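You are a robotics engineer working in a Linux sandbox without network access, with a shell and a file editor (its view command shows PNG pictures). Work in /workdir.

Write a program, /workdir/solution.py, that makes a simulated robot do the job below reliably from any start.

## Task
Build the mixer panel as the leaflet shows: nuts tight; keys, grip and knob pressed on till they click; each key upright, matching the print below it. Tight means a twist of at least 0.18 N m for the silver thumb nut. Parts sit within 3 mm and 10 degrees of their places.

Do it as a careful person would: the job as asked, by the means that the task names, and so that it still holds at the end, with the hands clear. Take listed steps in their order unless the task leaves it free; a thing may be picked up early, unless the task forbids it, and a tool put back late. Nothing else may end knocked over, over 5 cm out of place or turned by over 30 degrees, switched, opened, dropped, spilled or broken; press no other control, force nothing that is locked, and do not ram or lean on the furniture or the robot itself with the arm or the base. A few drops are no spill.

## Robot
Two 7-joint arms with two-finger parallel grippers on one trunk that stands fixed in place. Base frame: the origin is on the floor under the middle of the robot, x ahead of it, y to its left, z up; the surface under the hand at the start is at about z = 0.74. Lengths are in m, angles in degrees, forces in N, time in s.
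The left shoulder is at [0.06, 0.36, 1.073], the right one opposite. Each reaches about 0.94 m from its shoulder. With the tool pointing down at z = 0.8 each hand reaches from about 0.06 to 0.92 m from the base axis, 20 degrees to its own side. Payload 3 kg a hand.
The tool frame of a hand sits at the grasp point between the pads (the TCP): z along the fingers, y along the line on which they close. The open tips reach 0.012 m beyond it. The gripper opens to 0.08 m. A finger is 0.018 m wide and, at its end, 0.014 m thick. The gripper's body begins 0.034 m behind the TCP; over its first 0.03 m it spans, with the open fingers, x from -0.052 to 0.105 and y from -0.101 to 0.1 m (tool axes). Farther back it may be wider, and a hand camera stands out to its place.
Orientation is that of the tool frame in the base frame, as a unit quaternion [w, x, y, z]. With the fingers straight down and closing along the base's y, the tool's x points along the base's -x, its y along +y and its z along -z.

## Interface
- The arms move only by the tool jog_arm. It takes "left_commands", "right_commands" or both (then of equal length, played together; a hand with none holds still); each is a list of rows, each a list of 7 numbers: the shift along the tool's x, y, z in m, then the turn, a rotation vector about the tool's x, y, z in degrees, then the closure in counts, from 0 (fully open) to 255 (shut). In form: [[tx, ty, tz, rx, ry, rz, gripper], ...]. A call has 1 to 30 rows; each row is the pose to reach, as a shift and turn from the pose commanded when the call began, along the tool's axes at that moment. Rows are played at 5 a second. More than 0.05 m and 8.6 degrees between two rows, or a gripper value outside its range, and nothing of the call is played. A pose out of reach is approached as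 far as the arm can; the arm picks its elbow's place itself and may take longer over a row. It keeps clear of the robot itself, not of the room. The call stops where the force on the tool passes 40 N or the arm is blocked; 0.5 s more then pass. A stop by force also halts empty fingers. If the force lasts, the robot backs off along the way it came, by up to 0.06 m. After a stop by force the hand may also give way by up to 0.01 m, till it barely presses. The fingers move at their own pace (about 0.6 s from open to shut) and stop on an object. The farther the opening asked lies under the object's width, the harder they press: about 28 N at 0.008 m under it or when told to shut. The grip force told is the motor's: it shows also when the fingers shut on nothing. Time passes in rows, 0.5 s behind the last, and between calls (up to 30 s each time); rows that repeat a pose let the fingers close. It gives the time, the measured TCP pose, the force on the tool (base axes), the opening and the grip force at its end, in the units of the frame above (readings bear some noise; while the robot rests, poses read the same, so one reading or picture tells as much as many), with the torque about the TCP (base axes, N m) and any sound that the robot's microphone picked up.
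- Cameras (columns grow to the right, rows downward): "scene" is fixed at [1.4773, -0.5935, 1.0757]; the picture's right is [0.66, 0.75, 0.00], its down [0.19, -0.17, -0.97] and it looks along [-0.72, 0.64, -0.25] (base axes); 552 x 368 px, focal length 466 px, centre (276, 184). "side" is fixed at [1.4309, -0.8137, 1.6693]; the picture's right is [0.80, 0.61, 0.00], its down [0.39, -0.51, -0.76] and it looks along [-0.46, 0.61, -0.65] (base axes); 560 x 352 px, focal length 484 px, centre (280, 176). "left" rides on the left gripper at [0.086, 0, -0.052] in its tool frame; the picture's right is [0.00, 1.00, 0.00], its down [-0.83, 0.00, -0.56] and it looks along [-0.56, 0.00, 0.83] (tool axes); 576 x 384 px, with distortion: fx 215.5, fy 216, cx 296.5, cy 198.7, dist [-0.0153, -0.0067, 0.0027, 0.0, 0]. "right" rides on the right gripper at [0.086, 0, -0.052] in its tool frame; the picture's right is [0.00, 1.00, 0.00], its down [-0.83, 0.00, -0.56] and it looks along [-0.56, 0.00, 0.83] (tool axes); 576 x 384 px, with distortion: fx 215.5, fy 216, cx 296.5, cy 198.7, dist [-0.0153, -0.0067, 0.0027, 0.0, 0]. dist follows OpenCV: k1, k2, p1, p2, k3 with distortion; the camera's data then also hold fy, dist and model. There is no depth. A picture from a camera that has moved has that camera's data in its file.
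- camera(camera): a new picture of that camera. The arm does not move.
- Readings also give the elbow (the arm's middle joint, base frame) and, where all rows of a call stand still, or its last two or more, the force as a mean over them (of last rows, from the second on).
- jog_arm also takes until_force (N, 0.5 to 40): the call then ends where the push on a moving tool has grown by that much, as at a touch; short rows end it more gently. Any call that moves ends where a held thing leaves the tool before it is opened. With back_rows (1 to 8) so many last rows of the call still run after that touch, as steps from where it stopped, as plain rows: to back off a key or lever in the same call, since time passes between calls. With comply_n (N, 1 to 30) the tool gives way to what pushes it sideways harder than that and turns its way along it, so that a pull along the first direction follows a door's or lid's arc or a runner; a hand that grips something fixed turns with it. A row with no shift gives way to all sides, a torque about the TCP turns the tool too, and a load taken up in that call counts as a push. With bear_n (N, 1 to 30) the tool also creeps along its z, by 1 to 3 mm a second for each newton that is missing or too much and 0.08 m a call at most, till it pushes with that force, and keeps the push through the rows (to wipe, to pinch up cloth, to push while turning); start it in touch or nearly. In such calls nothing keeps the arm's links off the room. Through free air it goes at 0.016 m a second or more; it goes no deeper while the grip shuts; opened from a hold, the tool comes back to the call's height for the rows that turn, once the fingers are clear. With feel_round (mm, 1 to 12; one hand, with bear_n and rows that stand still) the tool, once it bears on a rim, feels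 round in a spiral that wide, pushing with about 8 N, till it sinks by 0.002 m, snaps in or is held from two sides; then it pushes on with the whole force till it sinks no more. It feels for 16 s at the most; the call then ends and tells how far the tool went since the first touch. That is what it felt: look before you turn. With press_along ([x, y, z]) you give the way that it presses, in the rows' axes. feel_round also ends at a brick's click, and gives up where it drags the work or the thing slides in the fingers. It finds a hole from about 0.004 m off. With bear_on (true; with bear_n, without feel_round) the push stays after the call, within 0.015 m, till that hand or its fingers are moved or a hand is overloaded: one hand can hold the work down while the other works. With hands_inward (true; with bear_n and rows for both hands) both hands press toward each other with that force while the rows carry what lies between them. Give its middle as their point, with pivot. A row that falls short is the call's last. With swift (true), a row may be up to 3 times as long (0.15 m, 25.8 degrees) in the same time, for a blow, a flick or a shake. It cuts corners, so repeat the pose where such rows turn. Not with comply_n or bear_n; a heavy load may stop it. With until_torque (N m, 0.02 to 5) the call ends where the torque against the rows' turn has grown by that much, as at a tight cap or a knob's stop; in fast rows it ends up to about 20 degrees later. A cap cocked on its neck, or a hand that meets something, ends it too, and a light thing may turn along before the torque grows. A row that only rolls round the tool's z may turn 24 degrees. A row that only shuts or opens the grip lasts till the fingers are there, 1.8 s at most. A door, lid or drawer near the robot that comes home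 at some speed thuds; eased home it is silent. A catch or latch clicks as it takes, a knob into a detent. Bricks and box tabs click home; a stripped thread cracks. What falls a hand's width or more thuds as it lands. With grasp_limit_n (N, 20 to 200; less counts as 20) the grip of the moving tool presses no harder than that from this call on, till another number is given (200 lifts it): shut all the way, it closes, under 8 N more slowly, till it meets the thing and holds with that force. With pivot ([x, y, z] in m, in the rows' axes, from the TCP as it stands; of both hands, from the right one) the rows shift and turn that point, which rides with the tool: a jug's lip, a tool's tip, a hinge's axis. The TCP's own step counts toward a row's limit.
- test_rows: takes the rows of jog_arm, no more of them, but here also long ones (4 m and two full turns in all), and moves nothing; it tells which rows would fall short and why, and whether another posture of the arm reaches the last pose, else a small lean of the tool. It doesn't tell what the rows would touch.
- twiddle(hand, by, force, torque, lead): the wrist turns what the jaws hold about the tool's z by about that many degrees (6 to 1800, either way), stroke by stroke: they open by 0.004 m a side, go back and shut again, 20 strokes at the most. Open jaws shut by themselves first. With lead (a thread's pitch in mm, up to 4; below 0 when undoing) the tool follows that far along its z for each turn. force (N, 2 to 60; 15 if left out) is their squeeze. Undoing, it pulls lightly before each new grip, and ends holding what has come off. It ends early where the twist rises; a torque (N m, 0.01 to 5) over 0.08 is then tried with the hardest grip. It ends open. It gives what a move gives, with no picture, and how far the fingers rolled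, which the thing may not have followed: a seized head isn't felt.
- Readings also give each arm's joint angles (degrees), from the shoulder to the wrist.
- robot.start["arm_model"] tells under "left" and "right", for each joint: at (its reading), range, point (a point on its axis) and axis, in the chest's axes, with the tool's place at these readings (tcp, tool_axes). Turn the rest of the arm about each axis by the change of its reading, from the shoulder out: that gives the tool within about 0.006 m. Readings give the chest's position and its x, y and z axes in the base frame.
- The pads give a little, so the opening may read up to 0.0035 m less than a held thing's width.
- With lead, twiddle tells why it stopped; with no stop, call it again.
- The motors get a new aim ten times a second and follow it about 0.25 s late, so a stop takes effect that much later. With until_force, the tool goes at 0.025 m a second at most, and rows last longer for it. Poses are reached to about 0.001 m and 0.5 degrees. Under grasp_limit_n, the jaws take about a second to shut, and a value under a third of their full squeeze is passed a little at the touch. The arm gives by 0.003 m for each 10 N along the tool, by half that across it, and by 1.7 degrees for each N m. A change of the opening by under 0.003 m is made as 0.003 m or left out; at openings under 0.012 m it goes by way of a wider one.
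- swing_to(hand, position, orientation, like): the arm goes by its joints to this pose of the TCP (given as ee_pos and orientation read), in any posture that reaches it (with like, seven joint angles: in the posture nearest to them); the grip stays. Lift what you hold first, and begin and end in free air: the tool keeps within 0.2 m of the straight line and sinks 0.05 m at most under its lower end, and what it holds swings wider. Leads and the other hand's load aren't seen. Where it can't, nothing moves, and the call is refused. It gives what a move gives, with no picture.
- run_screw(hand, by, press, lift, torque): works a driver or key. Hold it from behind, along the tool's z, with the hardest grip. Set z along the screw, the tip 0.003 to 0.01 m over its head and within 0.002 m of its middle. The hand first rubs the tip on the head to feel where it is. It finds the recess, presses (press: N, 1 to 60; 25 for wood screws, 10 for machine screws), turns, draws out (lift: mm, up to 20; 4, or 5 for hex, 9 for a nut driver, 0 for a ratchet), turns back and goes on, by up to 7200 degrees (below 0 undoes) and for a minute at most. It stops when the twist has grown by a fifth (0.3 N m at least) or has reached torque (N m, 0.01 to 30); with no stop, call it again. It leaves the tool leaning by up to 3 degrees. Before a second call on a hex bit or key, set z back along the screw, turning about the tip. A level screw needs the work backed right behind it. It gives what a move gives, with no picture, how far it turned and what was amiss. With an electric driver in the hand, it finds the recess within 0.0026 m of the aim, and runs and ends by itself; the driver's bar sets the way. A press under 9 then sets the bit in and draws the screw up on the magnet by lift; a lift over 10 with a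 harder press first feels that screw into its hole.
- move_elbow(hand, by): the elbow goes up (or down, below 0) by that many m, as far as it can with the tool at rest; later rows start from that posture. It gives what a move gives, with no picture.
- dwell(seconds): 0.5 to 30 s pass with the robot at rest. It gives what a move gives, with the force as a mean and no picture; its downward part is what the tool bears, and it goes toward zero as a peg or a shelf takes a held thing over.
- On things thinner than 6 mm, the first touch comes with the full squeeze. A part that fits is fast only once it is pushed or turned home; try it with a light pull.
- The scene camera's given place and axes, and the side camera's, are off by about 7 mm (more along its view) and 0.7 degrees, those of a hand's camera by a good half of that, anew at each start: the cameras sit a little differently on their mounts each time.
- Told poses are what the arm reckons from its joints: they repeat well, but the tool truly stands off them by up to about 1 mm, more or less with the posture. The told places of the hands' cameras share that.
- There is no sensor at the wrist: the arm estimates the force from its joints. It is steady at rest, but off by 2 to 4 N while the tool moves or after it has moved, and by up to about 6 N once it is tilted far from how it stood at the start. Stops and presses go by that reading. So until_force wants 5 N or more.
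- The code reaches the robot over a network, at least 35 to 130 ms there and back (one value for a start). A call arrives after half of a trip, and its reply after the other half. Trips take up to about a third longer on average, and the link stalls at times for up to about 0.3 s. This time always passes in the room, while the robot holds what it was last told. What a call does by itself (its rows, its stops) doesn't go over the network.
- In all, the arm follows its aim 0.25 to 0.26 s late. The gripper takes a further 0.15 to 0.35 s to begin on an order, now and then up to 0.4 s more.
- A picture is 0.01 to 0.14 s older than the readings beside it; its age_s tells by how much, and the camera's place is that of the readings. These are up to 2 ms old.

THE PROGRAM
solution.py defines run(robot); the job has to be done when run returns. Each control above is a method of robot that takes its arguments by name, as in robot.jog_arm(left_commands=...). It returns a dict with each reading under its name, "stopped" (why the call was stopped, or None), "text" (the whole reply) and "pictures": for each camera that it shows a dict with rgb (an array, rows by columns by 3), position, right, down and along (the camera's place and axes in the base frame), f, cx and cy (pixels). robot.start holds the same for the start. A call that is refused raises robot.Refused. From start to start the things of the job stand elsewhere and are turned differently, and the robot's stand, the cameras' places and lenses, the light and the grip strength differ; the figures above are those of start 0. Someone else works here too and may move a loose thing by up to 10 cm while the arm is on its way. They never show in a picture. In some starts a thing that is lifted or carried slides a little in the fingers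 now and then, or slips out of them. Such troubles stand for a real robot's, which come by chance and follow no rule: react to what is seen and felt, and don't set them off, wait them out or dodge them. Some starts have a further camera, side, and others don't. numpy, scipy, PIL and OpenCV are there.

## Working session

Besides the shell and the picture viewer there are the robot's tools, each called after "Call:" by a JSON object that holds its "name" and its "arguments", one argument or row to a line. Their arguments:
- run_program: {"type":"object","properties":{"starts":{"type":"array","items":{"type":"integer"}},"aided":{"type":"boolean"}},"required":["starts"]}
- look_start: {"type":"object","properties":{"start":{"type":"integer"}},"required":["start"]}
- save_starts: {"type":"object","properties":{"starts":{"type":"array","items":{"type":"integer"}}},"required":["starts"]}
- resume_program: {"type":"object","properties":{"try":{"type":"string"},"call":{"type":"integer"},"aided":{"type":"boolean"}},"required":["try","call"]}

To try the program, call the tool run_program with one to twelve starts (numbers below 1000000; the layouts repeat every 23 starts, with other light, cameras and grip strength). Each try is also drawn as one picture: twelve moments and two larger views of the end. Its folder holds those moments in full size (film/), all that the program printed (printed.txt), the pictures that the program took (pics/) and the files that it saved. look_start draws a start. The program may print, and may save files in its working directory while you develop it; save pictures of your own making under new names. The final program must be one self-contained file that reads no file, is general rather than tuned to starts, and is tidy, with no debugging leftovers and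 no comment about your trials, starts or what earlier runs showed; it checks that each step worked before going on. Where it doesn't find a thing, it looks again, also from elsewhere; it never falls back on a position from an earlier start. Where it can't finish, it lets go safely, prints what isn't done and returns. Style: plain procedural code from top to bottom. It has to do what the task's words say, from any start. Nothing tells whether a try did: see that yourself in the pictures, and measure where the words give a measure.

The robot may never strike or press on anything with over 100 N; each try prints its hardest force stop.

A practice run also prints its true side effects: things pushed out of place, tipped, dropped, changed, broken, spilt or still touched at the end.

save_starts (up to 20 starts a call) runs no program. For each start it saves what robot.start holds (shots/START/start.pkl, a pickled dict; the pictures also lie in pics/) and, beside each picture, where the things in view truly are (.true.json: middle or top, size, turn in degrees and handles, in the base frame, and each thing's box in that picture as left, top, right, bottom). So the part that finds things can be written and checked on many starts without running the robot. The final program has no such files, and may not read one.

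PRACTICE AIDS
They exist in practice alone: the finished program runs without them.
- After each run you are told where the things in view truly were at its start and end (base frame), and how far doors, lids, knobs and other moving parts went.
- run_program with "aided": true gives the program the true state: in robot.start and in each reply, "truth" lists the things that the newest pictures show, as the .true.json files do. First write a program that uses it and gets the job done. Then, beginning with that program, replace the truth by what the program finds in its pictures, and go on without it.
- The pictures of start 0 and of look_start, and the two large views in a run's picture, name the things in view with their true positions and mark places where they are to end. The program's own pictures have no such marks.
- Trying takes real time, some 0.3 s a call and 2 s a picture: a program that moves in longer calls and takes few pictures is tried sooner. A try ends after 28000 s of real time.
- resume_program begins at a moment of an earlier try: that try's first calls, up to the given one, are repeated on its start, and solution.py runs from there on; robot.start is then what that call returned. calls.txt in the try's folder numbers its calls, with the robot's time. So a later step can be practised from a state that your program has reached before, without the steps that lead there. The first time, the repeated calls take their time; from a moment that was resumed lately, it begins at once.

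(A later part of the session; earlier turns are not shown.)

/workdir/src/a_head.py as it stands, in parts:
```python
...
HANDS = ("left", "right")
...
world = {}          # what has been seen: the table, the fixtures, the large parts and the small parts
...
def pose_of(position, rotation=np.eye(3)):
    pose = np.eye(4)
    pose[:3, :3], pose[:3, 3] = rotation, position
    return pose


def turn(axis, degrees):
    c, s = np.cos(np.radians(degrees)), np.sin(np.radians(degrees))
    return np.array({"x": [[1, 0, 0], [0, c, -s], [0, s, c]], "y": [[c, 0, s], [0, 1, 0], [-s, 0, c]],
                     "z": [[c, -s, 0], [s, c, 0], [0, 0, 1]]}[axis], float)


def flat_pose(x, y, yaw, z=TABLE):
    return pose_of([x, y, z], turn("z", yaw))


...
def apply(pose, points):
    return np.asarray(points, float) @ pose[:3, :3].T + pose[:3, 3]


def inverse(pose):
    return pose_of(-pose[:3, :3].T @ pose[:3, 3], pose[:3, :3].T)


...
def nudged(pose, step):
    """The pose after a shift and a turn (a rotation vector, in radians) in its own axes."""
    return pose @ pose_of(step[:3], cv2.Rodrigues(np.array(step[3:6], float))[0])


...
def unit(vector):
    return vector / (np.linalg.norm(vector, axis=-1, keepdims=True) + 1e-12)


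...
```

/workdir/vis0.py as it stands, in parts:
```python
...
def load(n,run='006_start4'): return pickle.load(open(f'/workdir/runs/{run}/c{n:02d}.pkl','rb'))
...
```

View /workdir/v/a.png

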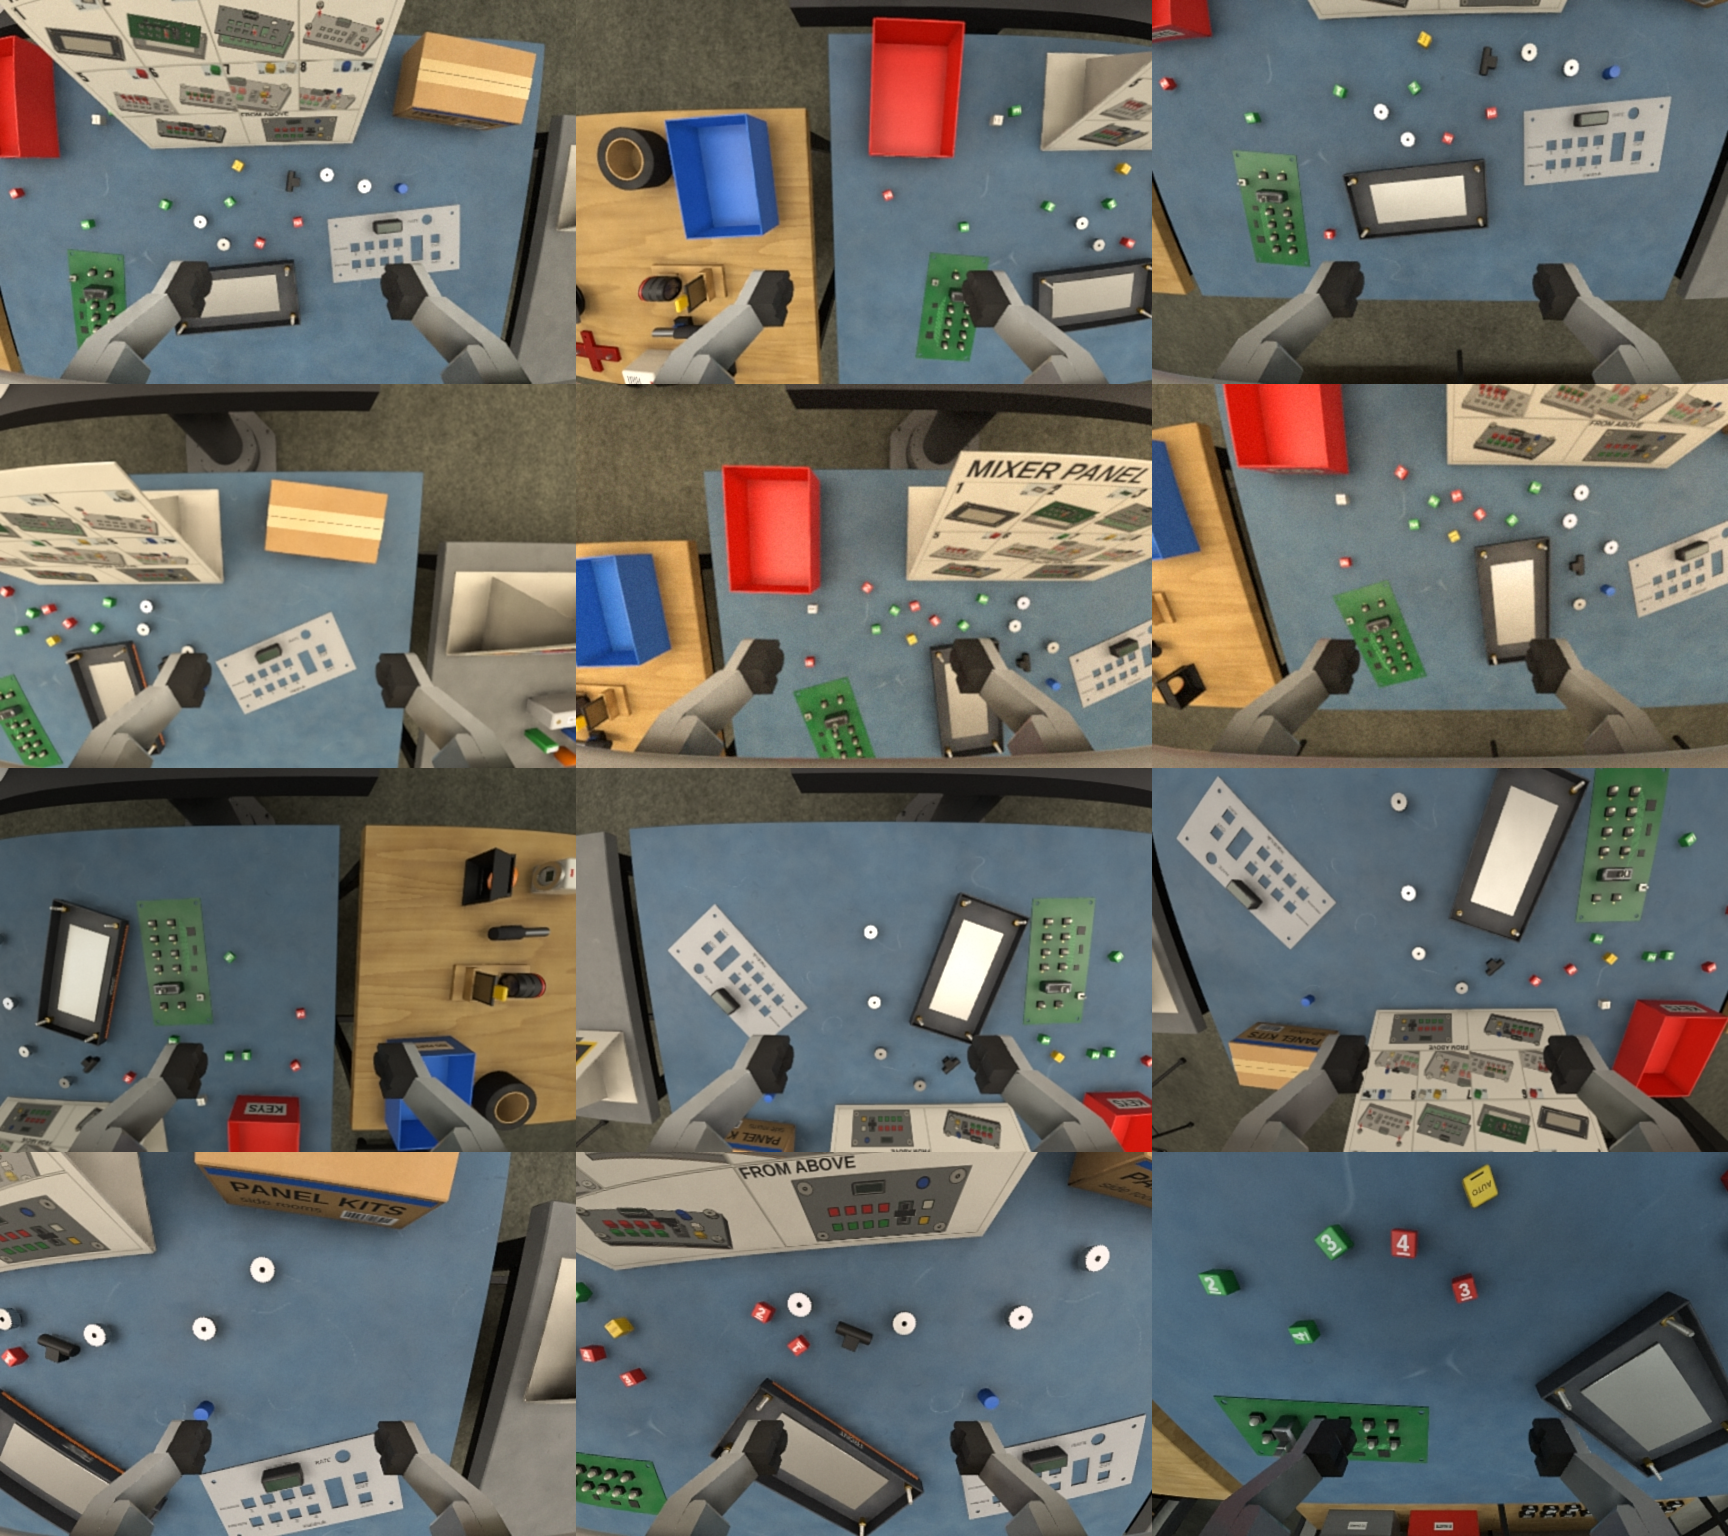

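```bash
cd /workdir; cat > src/b_camera.py <<'E'
# ---------------------------------------------------------------- pictures

CAMERA_PLACE = np.array([0.086, 0.0, -0.052])
CAMERA_AXES = turn("y", -34.0) @ np.array([[0.0, -1.0, 0.0], [1.0, 0.0, 0.0], [0.0, 0.0, 1.0]])
NOMINAL_MOUNT = pose_of(CAMERA_PLACE, CAMERA_AXES)


def project(view, points, camera=None):
    """Pixels of base-frame points."""
    camera = view["camera"] if camera is None else camera
    local = (np.asarray(points, float) - camera[:3, 3]) @ camera[:3, :3]
    depth = np.maximum(local[..., 2], 1e-3)
    x, y = local[..., 0] / depth, local[..., 1] / depth
    k1, k2, p1, p2, k3 = view["dist"]
    r2 = np.minimum(x * x + y * y, 4.5)
    radial = 1 + r2 * (k1 + r2 * (k2 + r2 * k3))
    u = x * radial + 2 * p1 * x * y + p2 * (r2 + 2 * x * x)
    v = y * radial + 2 * p2 * x * y + p1 * (r2 + 2 * y * y)
    return np.stack([u, v], -1) * view["focal"] + view["centre"]


def on_plane(view, pixels, z):
    """Where the rays of these pixels meet the level z."""
    matrix = np.array([[view["focal"][0], 0, view["centre"][0]], [0, view["focal"][1], view["centre"][1]], [0, 0, 1]])
    flat = cv2.undistortPoints(np.asarray(pixels, float).reshape(-1, 1, 2), matrix, view["dist"])[:, 0]
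    rays = np.c_[flat, np.ones(len(flat))] @ view["camera"][:3, :3].T
    origin = view["camera"][:3, 3]
    return origin + rays * ((z - origin[2]) / np.minimum(rays[:, 2], -1e-3))[:, None]


def lookup(image, pixels, outside=0.0):
    """Values of an image at pixels of any shape."""
    flat = np.clip(np.asarray(pixels, np.float32).reshape(-1, 2), -1e4, 1e4)
    padded = np.zeros((-(-len(flat) // 512) * 512, 2), np.float32)
    padded[:len(flat)] = flat
    values = cv2.remap(image, padded.reshape(-1, 512, 2), None, cv2.INTER_LINEAR, borderValue=(outside,) * 4)
    return values.reshape(len(padded), -1)[:len(flat)].reshape(np.shape(pixels)[:-1] + image.shape[2:])


def silhouette(view, points, grow=0):
    """Mask of the convex body with these corners; its edges are followed, as the lens bends them."""
    points = np.asarray(points, float)
    if len(points) <= 16:
        steps = np.linspace(0, 1, 9)[:, None, None, None]
        points = (points[:, None] * steps + points[None] * (1 - steps)).reshape(-1, 3)
    points = points[(points - view["camera"][:3, 3]) @ view["camera"][:3, 2] > 0.004]
    mask = np.zeros(view["rgb"].shape[:2], np.uint8)
    if len(points) >= 3:
        hull = cv2.convexHull(np.clip(project(view, points), -4000, 4000).round().astype(np.int32))
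        cv2.fillConvexPoly(mask, hull, 1)
        if grow:
            cv2.polylines(mask, [hull], True, 1, 2 * grow)
    return mask > 0


def corners(low, high):
    return np.array(list(itertools.product(*zip(low, high))), float)


def hand_mask(view, opening):
    """The pixels that the hand itself covers."""
    mask = silhouette(view, apply(view["tool"], corners((-0.03, -0.1, -0.08), (0.024, 0.1, -0.045))))
    for side in (-1, 1):
        def block(x, y0, y1, z0, z1):
            return corners((-x, side * (opening / 2 + y0), z0), (x, side * (opening / 2 + y1), z1))
        for piece in (block(0.0095, -0.002, 0.016, -0.011, 0.013),
                      np.vstack([block(0.0095, 0.005, 0.016, -0.011, -0.010), block(0.011, 0.012, 0.028, -0.035, -0.034)]),
                      block(0.011, 0.002, 0.028, -0.05, -0.032)):
            mask |= silhouette(view, apply(view["tool"], piece), 2 if view["calibrated"] else 12)
    return mask


def make_view(picture, hand, opening, correction):
    """A picture with its camera. The correction is that camera's true place in its told one, or None."""
    told = pose_of(picture["position"], Rotation.from_matrix(
        np.array([picture["right"], picture["down"], picture["along"]], float).T).as_matrix())
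    view = {"hand": hand, "rgb": picture["rgb"], "told": told, "tool": told @ inverse(NOMINAL_MOUNT),
            "camera": told if correction is None else nudged(told, correction), "calibrated": correction is not None,
            "focal": np.array([picture["f"], picture.get("fy", picture["f"])], float),
            "centre": np.array([picture["cx"], picture["cy"]], float),
            "dist": np.array(picture.get("dist", np.zeros(5)), float),
            "smooth": cv2.GaussianBlur(picture["rgb"].astype(np.float32), (0, 0), 0.7)}
    view["free"] = (~hand_mask(view, opening)).astype(np.float32)
    view["tint"] = tint_against_table(view)
    return view


def tint_against_table(view):
    """Per pixel, in logarithms and against the table nearby: red over blue, green over blue, and brightness."""
    logs = np.log(view["smooth"] + 8)
    tint = np.stack([logs[..., 0] - logs[..., 2], logs[..., 1] - logs[..., 2], logs.mean(-1)], -1)
    small, free = tint[::4, ::4], view["free"][::4, ::4] > 0
    bluish = free & (small[..., 0] < -0.1) & (small[..., 0] > -0.75) & (small[..., 1] < 0.02) \
        & (small[..., 1] > 0.6 * small[..., 0] - 0.03)
    known = world.setdefault("table tint", {})
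    if view["hand"] not in known:
        known[view["hand"]] = np.median(small[bluish if bluish.any() else free], 0)
    usual = known[view["hand"]].copy()
    top = free & (np.abs(small[..., 0] - usual[0]) < 0.16) & (np.abs(small[..., 1] - usual[1]) < 0.08)
    if top.sum() > 200:
        usual = np.median(small[top], 0)
    top &= np.abs(small[..., 2] - usual[2]) < 0.6
    weight = cv2.GaussianBlur(top.astype(np.float32), (0, 0), 5)[..., None]
    local = (cv2.GaussianBlur(small * top[..., None], (0, 0), 5) + 0.02 * usual) / (weight + 0.02)
    return tint - cv2.resize(local.astype(np.float32), tint.shape[1::-1], interpolation=cv2.INTER_LINEAR)


E
cat > dev.py <<'E'
import pickle,json,glob,os,time
for _f in sorted(glob.glob('/workdir/src/[a-y]_*.py')): exec(compile(open(_f).read(),_f,'exec'))
STARTS=(1,2,3,5,8,12,14,16,20,23)
def truth(i):
    th={}
    for f in glob.glob(f'/workdir/shots/{i%23}/pics/*.true.json'):
        for t in json.load(open(f))['things']: th[(t['name'],tuple(t['centre']))]=t
    return list(th.values())
def survey_views(i):
    world.clear()
    return [make_view(p,h,0.08,None) for h,r,p in pickle.load(open(f'/workdir/runs/008_start{i}/survey.pkl','rb'))]
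def show(ims,cols,name='a'):
    ims=list(ims)
    while len(ims)%cols: ims.append(np.zeros_like(ims[0]))
    cv2.imwrite(f'/workdir/v/{name}.png',np.vstack([np.hstack(ims[i:i+cols]) for i in range(0,len(ims),cols)])[...,::-1].astype(np.uint8))
def dots(v,P,im=None,col=(255,0,255),s=1):
    im=cv2.resize(v['rgb'],None,fx=s,fy=s,interpolation=cv2.INTER_CUBIC) if im is None else im
    for u in project(v,P): cv2.circle(im,tuple(int(x) for x in np.clip((u+0.5)*s,-9999,9999)),1,col,-1)
    return im
E
cat > t1.py <<'E'
from dev import *
p=pickle.load(open('runs/008_start1/survey.pkl','rb'))[0]
v=make_view(p[2],p[0],0.08,None); w,x,y,z=p[1]['left_orientation']
print(inverse(pose_of(p[1]['left_ee_pos'],Rotation.from_quat([x,y,z,w]).as_matrix()))@v['tool'])
A=[]
for i in STARTS:
    for h,r,p in pickle.load(open(f'runs/008_start{i}/survey.pkl','rb')):
        v=make_view(p,h,0.08,None); w,x,y,z=r[h+'_orientation']
        D=inverse(pose_of(r[h+'_ee_pos'],Rotation.from_quat([x,y,z,w]).as_matrix()))@v['told']
        A.append(np.r_[D[:3,3]*1000,np.degrees(Rotation.from_matrix(CAMERA_AXES.T@D[:3,:3]).as_rotvec())])
print(np.mean(A,0),np.std(A,0))
import collections; D=collections.defaultdict(list); ims=[]
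for i in STARTS:
    V=survey_views(i); print(i,{k:np.round(x,2) for k,x in world['table tint'].items()})
    for v in V:
        for t in truth(i):
            T=flat_pose(*t['centre'][:2],t['yaw']); n=t['name']
            P={'panel chassis':[('liner',(0,0,.008)),('floor',(.118,0,.004))],'circuit board':[('board',(-.115,0,0))],'face plate':[('plate',(-.09,.045,0))]}.get(n,[(n,(0.005,0.005,.012))])
            for k,q in P:
                u=project(v,apply(T,q))
                if lookup(v['free'],u[None])[0]>0.99: D[k].append(lookup(v['tint'],u[None])[0])
    if i in(3,14,16):
        for k in (1,6,9): ims.append(np.clip(V[k]['tint']*[150,150,100]+128,0,255)*(0.5+0.5*V[k]['free'][...,None]))
np.set_printoptions(precision=2,suppress=True)
for k,x in D.items(): print(k,len(x),*np.percentile(x,[5,50,95],axis=0).T)
show(ims,3)
E
python3 t1.py
```

```text
[[ 9.99997829e-01 -8.28294183e-04 -1.91202281e-03 -4.19801435e-04]
 [ 8.30274992e-04  9.99999119e-01  1.03541421e-03  1.00593197e-04]
 [ 1.91116350e-03 -1.03699947e-03  9.99997636e-01  9.34533660e-04]
 [ 0.00000000e+00  0.00000000e+00  0.00000000e+00  1.00000000e+00]]
[ 8.63380637e+01  4.23457278e-02 -5.16550159e+01 -2.03706170e-01
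  5.36755419e-03  7.90167041e-03] [0.59245793 0.49174953 0.8878218  0.10726929 0.08788816 0.06463836]
1 {'left': array([-0.27, -0.09,  4.83], dtype=float32), 'right': array([-0.26, -0.09,  4.82], dtype=float32)}
2 {'left': array([-0.18, -0.03,  4.61], dtype=float32), 'right': array([-0.23, -0.07,  4.87], dtype=float32)}
3 {'left': array([-0.2 , -0.05,  4.9 ], dtype=float32), 'right': array([-0.14, -0.02,  4.87], dtype=float32)}
5 {'left': array([-0.3 , -0.09,  4.95], dtype=float32), 'right': array([-0.28, -0.09,  4.95], dtype=float32)}
8 {'left': array([-0.4 , -0.15,  4.68], dtype=float32), 'right': array([-0.37, -0.14,  4.74], dtype=float32)}
12 {'left': array([-0.29, -0.11,  4.65], dtype=float32), 'right': array([-0.28, -0.09,  4.74], dtype=float32)}
14 {'left': array([-0.29, -0.1 ,  4.55], dtype=float32), 'right': array([-0.26, -0.1 ,  4.81], dtype=float32)}
16 {'left': array([-0.28, -0.11,  4.89], dtype=float32), 'right': array([-0.41, -0.16,  4.64], dtype=float32)}
20 {'left': array([-0.24, -0.06,  4.85], dtype=float32), 'right': array([-0.2 , -0.05,  4.79], dtype=float32)}
23 {'left': array([-0.39, -0.15,  4.67], dtype=float32), 'right': array([-0.31, -0.11,  4.85], dtype=float32)}
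liner 69 [0.38 0.42 0.45] [0.18 0.2  0.22] [0.34 0.54 0.89]
floor 67 [0.28 0.32 0.34] [0.12 0.13 0.15] [-0.34 -0.11  0.04]
plate 55 [0.32 0.35 0.39] [0.14 0.16 0.17] [0.44 0.47 0.53]
silver thumb nut 241 [0.02 0.28 0.41] [0.01 0.11 0.19] [-0.32  0.67  0.96]
red key cap 255 [0.22 0.9  1.61] [0.02 0.16 0.24] [-0.79  0.07  0.62]
green key cap 256 [-0.    0.25  0.36] [0.06 0.45 0.8 ] [-0.82  0.11  0.61]
white key cap 58 [0.21 0.36 0.43] [0.08 0.18 0.2 ] [-0.    0.56  0.8 ]
board 67 [0.19 0.25 0.46] [0.33 0.58 0.66] [-0.41 -0.31  0.14]
```

View /workdir/v/a.png

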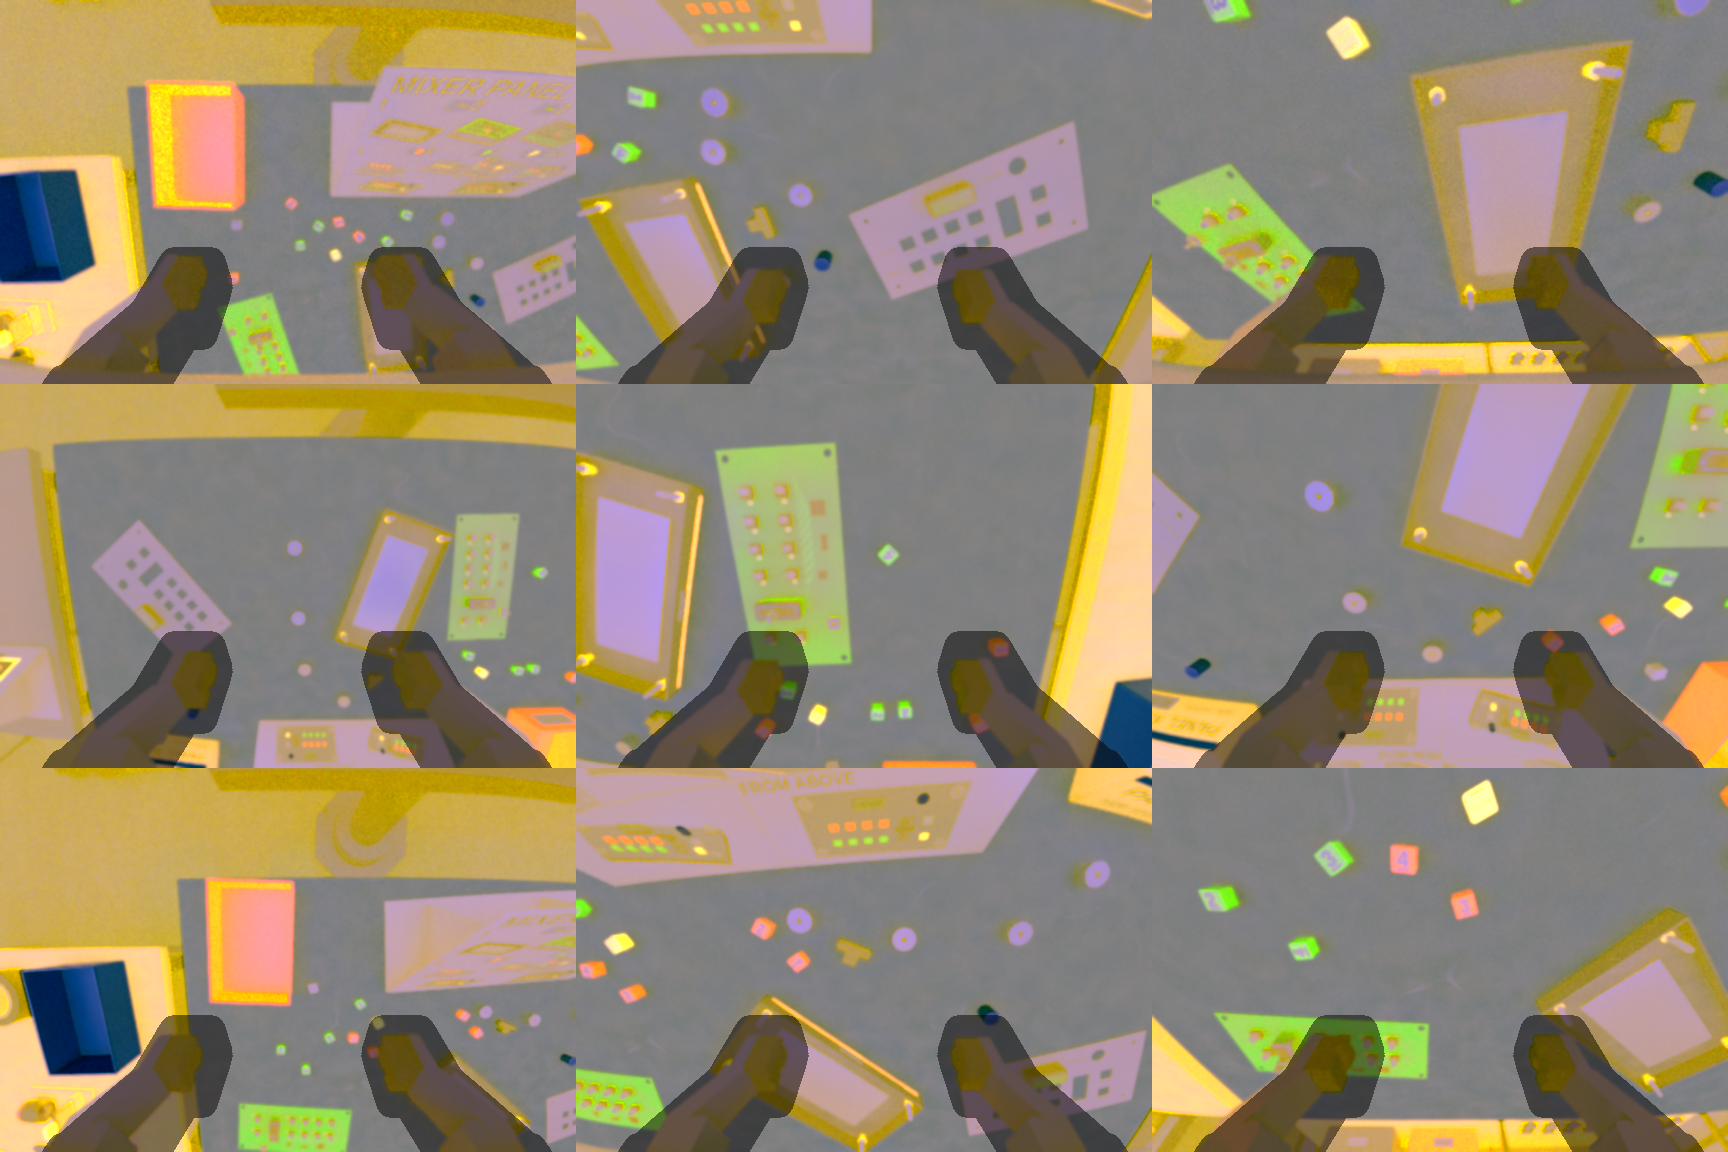

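```bash
cd /workdir
cat > t2.py <<'E'
from dev import *
np.set_printoptions(precision=3,suppress=True)
A=[]
for i in range(26):
    s=pickle.load(open(f'shots/{i}/start.pkl','rb'))
    for h in HANDS:
        v=make_view(s['pictures'][h],h,0.08,None)
        R=np.array(s['chest axes']).T@np.array(s['arm_model'][h]['tool_axes']).T
        D=inverse(pose_of(s[h+'_ee_pos'],R))@v['told']
        A.append(np.r_[D[:3,3]*1000,np.degrees(Rotation.from_matrix(CAMERA_AXES.T@D[:3,:3]).as_rotvec())])
print(np.mean(A,0),np.std(A,0))
V=survey_views(3)
def ray(v,u):
    o=v['camera'][:3,3]; return o,unit(on_plane(v,[u],0.74)[0]-o)
for v,pts in((V[0],[(222,198),(219,106),(115,78)]),(V[1],[(333,196),(331,103),(386,68)])):
    P=on_plane(v,pts[:2],0.74); o,d=ray(v,pts[2]); print(P,o+d*(P[0,1]-o[1])/d[1])
def tri(*obs):
    M=np.zeros((3,3)); b=np.zeros(3)
    for v,u in obs:
        o,d=ray(v,u); Q=np.eye(3)-np.outer(d,d); M+=Q; b+=Q@o
    return np.linalg.solve(M,b)
print('bin',tri((V[1],(153,206)),(V[3],(101,85))),tri((V[1],(238,207)),(V[3],(189,87))))
for z in(0.81,0.82): print(on_plane(V[1],[(147,82),(234,85),(238,207),(153,206)],z))
for z in(0.81,0.82): print(on_plane(V[0],[(271,96),(387,111),(380,179),(266,162)],z))
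V=survey_views(1)
print(on_plane(V[0],[(428,32),(539,52),(523,126),(407,107)],0.82),on_plane(V[0],[(394,118)],0.74))
E
python3 t2.py
```

```text
[ 86.443   0.079 -51.662  -0.206   0.013   0.014] [0.438 0.452 0.916 0.073 0.057 0.046]
[[0.537 0.167 0.74 ]
 [0.347 0.171 0.74 ]] [0.386 0.167 0.999]
[[ 0.532 -0.249  0.74 ]
 [ 0.34  -0.258  0.74 ]] [ 0.377 -0.249  0.995]
bin [ 0.543 -0.609  0.779] [ 0.548 -0.445  0.775]
[[ 0.322 -0.588  0.81 ]
 [ 0.329 -0.437  0.81 ]
 [ 0.543 -0.438  0.81 ]
 [ 0.541 -0.598  0.81 ]]
[[ 0.326 -0.582  0.82 ]
 [ 0.332 -0.434  0.82 ]
 [ 0.541 -0.435  0.82 ]
 [ 0.539 -0.591  0.82 ]]
[[0.349 0.286 0.81 ]
 [0.373 0.487 0.81 ]
 [0.492 0.481 0.81 ]
 [0.461 0.274 0.81 ]]
[[0.351 0.287 0.82 ]
 [0.376 0.483 0.82 ]
 [0.491 0.477 0.82 ]
 [0.461 0.276 0.82 ]]
[[0.25  0.545 0.82 ]
 [0.272 0.744 0.82 ]
 [0.397 0.727 0.82 ]
 [0.369 0.517 0.82 ]] [[0.371 0.53  0.74 ]]
```

```bash
cd /workdir; ls; ls src runs; cat src/a_head.py src/b_camera.py
```

```text
cal1.py
corr4r.npy
dev.py
g1.py
g2.py
g4.pkl
geo.py
lib0.py
pics
runs
shots
solution.py
src
start0
t1.py
t2.py
up.py
v
vis0.py
runs:
003_start2
004_start4
005_start4
006_start4
007_start12
008_start1
008_start12
008_start14
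008_start16
008_start2
008_start20
008_start23
008_start3
008_start5
008_start8

src:
a_head.py
b_camera.py
survey_test.py
"""Builds the mixer panel: board, face plate, thumb nuts, keys, knob and fader grip.

Lengths are in m and angles in degrees. A pose is a 4 x 4 matrix in the base frame. The frame of a part
has its origin under the part's middle, x along its length and y toward its back.
"""
import itertools

import cv2
import numpy as np
from scipy import ndimage
from scipy.optimize import least_squares, linear_sum_assignment
from scipy.spatial.transform import Rotation

TABLE = 0.74
HANDS = ("left", "right")

robot_state = {}    # the link, the latest readings, and per hand: its aim, its jaws and its camera's correction
world = {}          # what has been seen: the table, the fixtures, the large parts and the small parts


class Trouble(Exception):
    """A step did not go as it should."""


# ---------------------------------------------------------------- poses

def pose_of(position, rotation=np.eye(3)):
    pose = np.eye(4)
    pose[:3, :3], pose[:3, 3] = rotation, position
    return pose


def turn(axis, degrees):
    c, s = np.cos(np.radians(degrees)), np.sin(np.radians(degrees))
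    return np.array({"x": [[1, 0, 0], [0, c, -s], [0, s, c]], "y": [[c, 0, s], [0, 1, 0], [-s, 0, c]],
                     "z": [[c, -s, 0], [s, c, 0], [0, 0, 1]]}[axis], float)


def flat_pose(x, y, yaw, z=TABLE):
    return pose_of([x, y, z], turn("z", yaw))


def tool_pose(position, yaw, pitch=0.0):
    """Fingers down, the camera looking ahead along yaw. A positive pitch lifts the camera's side."""
    return pose_of(position, turn("z", yaw) @ np.diag([-1.0, 1.0, -1.0]) @ turn("y", pitch))


def apply(pose, points):
    return np.asarray(points, float) @ pose[:3, :3].T + pose[:3, 3]


def inverse(pose):
    return pose_of(-pose[:3, :3].T @ pose[:3, 3], pose[:3, :3].T)


def shifted(pose, shift):
    return pose_of(pose[:3, 3] + shift, pose[:3, :3])


def raised(pose, height):
    return shifted(pose, [0, 0, height])


def nudged(pose, step):
    """The pose after a shift and a turn (a rotation vector, in radians) in its own axes."""
    return pose @ pose_of(step[:3], cv2.Rodrigues(np.array(step[3:6], float))[0])


def wrap(degrees, period=360.0):
    return (degrees + period / 2) % period - period / 2


def yaw_of(pose):
    return float(np.degrees(np.arctan2(-pose[0, 1], pose[1, 1])))


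def tilt_of(pose):
    return float(np.degrees(np.arccos(min(1.0, abs(pose[2, 2])))))


def gap(first, second):
    """Distance and angle between two poses."""
    cosine = (np.trace(first[:3, :3].T @ second[:3, :3]) - 1) / 2
    return float(np.linalg.norm(first[:3, 3] - second[:3, 3])), float(np.degrees(np.arccos(np.clip(cosine, -1, 1))))


def unit(vector):
    return vector / (np.linalg.norm(vector, axis=-1, keepdims=True) + 1e-12)


def heading(degrees):
    return np.array([np.cos(np.radians(degrees)), np.sin(np.radians(degrees)), 0.0])


# ---------------------------------------------------------------- pictures

CAMERA_PLACE = np.array([0.086, 0.0, -0.052])
CAMERA_AXES = turn("y", -34.0) @ np.array([[0.0, -1.0, 0.0], [1.0, 0.0, 0.0], [0.0, 0.0, 1.0]])
NOMINAL_MOUNT = pose_of(CAMERA_PLACE, CAMERA_AXES)


def project(view, points, camera=None):
    """Pixels of base-frame points."""
    camera = view["camera"] if camera is None else camera
    local = (np.asarray(points, float) - camera[:3, 3]) @ camera[:3, :3]
    depth = np.maximum(local[..., 2], 1e-3)
    x, y = local[..., 0] / depth, local[..., 1] / depth
    k1, k2, p1, p2, k3 = view["dist"]
    r2 = np.minimum(x * x + y * y, 4.5)
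    radial = 1 + r2 * (k1 + r2 * (k2 + r2 * k3))
    u = x * radial + 2 * p1 * x * y + p2 * (r2 + 2 * x * x)
    v = y * radial + 2 * p2 * x * y + p1 * (r2 + 2 * y * y)
    return np.stack([u, v], -1) * view["focal"] + view["centre"]


def on_plane(view, pixels, z):
    """Where the rays of these pixels meet the level z."""
    matrix = np.array([[view["focal"][0], 0, view["centre"][0]], [0, view["focal"][1], view["centre"][1]], [0, 0, 1]])
    flat = cv2.undistortPoints(np.asarray(pixels, float).reshape(-1, 1, 2), matrix, view["dist"])[:, 0]
    rays = np.c_[flat, np.ones(len(flat))] @ view["camera"][:3, :3].T
    origin = view["camera"][:3, 3]
    return origin + rays * ((z - origin[2]) / np.minimum(rays[:, 2], -1e-3))[:, None]


def lookup(image, pixels, outside=0.0):
    """Values of an image at pixels of any shape."""
    flat = np.clip(np.asarray(pixels, np.float32).reshape(-1, 2), -1e4, 1e4)
    padded = np.zeros((-(-len(flat) // 512) * 512, 2), np.float32)
    padded[:len(flat)] = flat
    values = cv2.remap(image, padded.reshape(-1, 512, 2), None, cv2.INTER_LINEAR, borderValue=(outside,) * 4)
    return values.reshape(len(padded), -1)[:len(flat)].reshape(np.shape(pixels)[:-1] + image.shape[2:])


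def silhouette(view, points, grow=0):
    """Mask of the convex body with these corners; its edges are followed, as the lens bends them."""
    points = np.asarray(points, float)
    if len(points) <= 16:
        steps = np.linspace(0, 1, 9)[:, None, None, None]
        points = (points[:, None] * steps + points[None] * (1 - steps)).reshape(-1, 3)
    points = points[(points - view["camera"][:3, 3]) @ view["camera"][:3, 2] > 0.004]
    mask = np.zeros(view["rgb"].shape[:2], np.uint8)
    if len(points) >= 3:
        hull = cv2.convexHull(np.clip(project(view, points), -4000, 4000).round().astype(np.int32))
        cv2.fillConvexPoly(mask, hull, 1)
        if grow:
            cv2.polylines(mask, [hull], True, 1, 2 * grow)
    return mask > 0


def corners(low, high):
    return np.array(list(itertools.product(*zip(low, high))), float)


def hand_mask(view, opening):
    """The pixels that the hand itself covers."""
    mask = silhouette(view, apply(view["tool"], corners((-0.03, -0.1, -0.08), (0.024, 0.1, -0.045))))
    for side in (-1, 1):
        def block(x, y0, y1, z0, z1):
            return corners((-x, side * (opening / 2 + y0), z0), (x, side * (opening / 2 + y1), z1))
        for piece in (block(0.0095, -0.002, 0.016, -0.011, 0.013),
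                      np.vstack([block(0.0095, 0.005, 0.016, -0.011, -0.010), block(0.011, 0.012, 0.028, -0.035, -0.034)]),
                      block(0.011, 0.002, 0.028, -0.05, -0.032)):
            mask |= silhouette(view, apply(view["tool"], piece), 2 if view["calibrated"] else 12)
    return mask


def make_view(picture, hand, opening, correction):
    """A picture with its camera. The correction is that camera's true place in its told one, or None."""
    told = pose_of(picture["position"], Rotation.from_matrix(
        np.array([picture["right"], picture["down"], picture["along"]], float).T).as_matrix())
    view = {"hand": hand, "rgb": picture["rgb"], "told": told, "tool": told @ inverse(NOMINAL_MOUNT),
            "camera": told if correction is None else nudged(told, correction), "calibrated": correction is not None,
            "focal": np.array([picture["f"], picture.get("fy", picture["f"])], float),
            "centre": np.array([picture["cx"], picture["cy"]], float),
            "dist": np.array(picture.get("dist", np.zeros(5)), float),
            "smooth": cv2.GaussianBlur(picture["rgb"].astype(np.float32), (0, 0), 0.7)}
    view["free"] = (~hand_mask(view, opening)).astype(np.float32)
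    view["tint"] = tint_against_table(view)
    return view


def tint_against_table(view):
    """Per pixel, in logarithms and against the table nearby: red over blue, green over blue, and brightness."""
    logs = np.log(view["smooth"] + 8)
    tint = np.stack([logs[..., 0] - logs[..., 2], logs[..., 1] - logs[..., 2], logs.mean(-1)], -1)
    small, free = tint[::4, ::4], view["free"][::4, ::4] > 0
    bluish = free & (small[..., 0] < -0.1) & (small[..., 0] > -0.75) & (small[..., 1] < 0.02) \
        & (small[..., 1] > 0.6 * small[..., 0] - 0.03)
    known = world.setdefault("table tint", {})
    if view["hand"] not in known:
        known[view["hand"]] = np.median(small[bluish if bluish.any() else free], 0)
    usual = known[view["hand"]].copy()
    top = free & (np.abs(small[..., 0] - usual[0]) < 0.16) & (np.abs(small[..., 1] - usual[1]) < 0.08)
    if top.sum() > 200:
        usual = np.median(small[top], 0)
    top &= np.abs(small[..., 2] - usual[2]) < 0.6
    weight = cv2.GaussianBlur(top.astype(np.float32), (0, 0), 5)[..., None]
    local = (cv2.GaussianBlur(small * top[..., None], (0, 0), 5) + 0.02 * usual) / (weight + 0.02)
    return tint - cv2.resize(local.astype(np.float32), tint.shape[1::-1], interpolation=cv2.INTER_LINEAR)
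```

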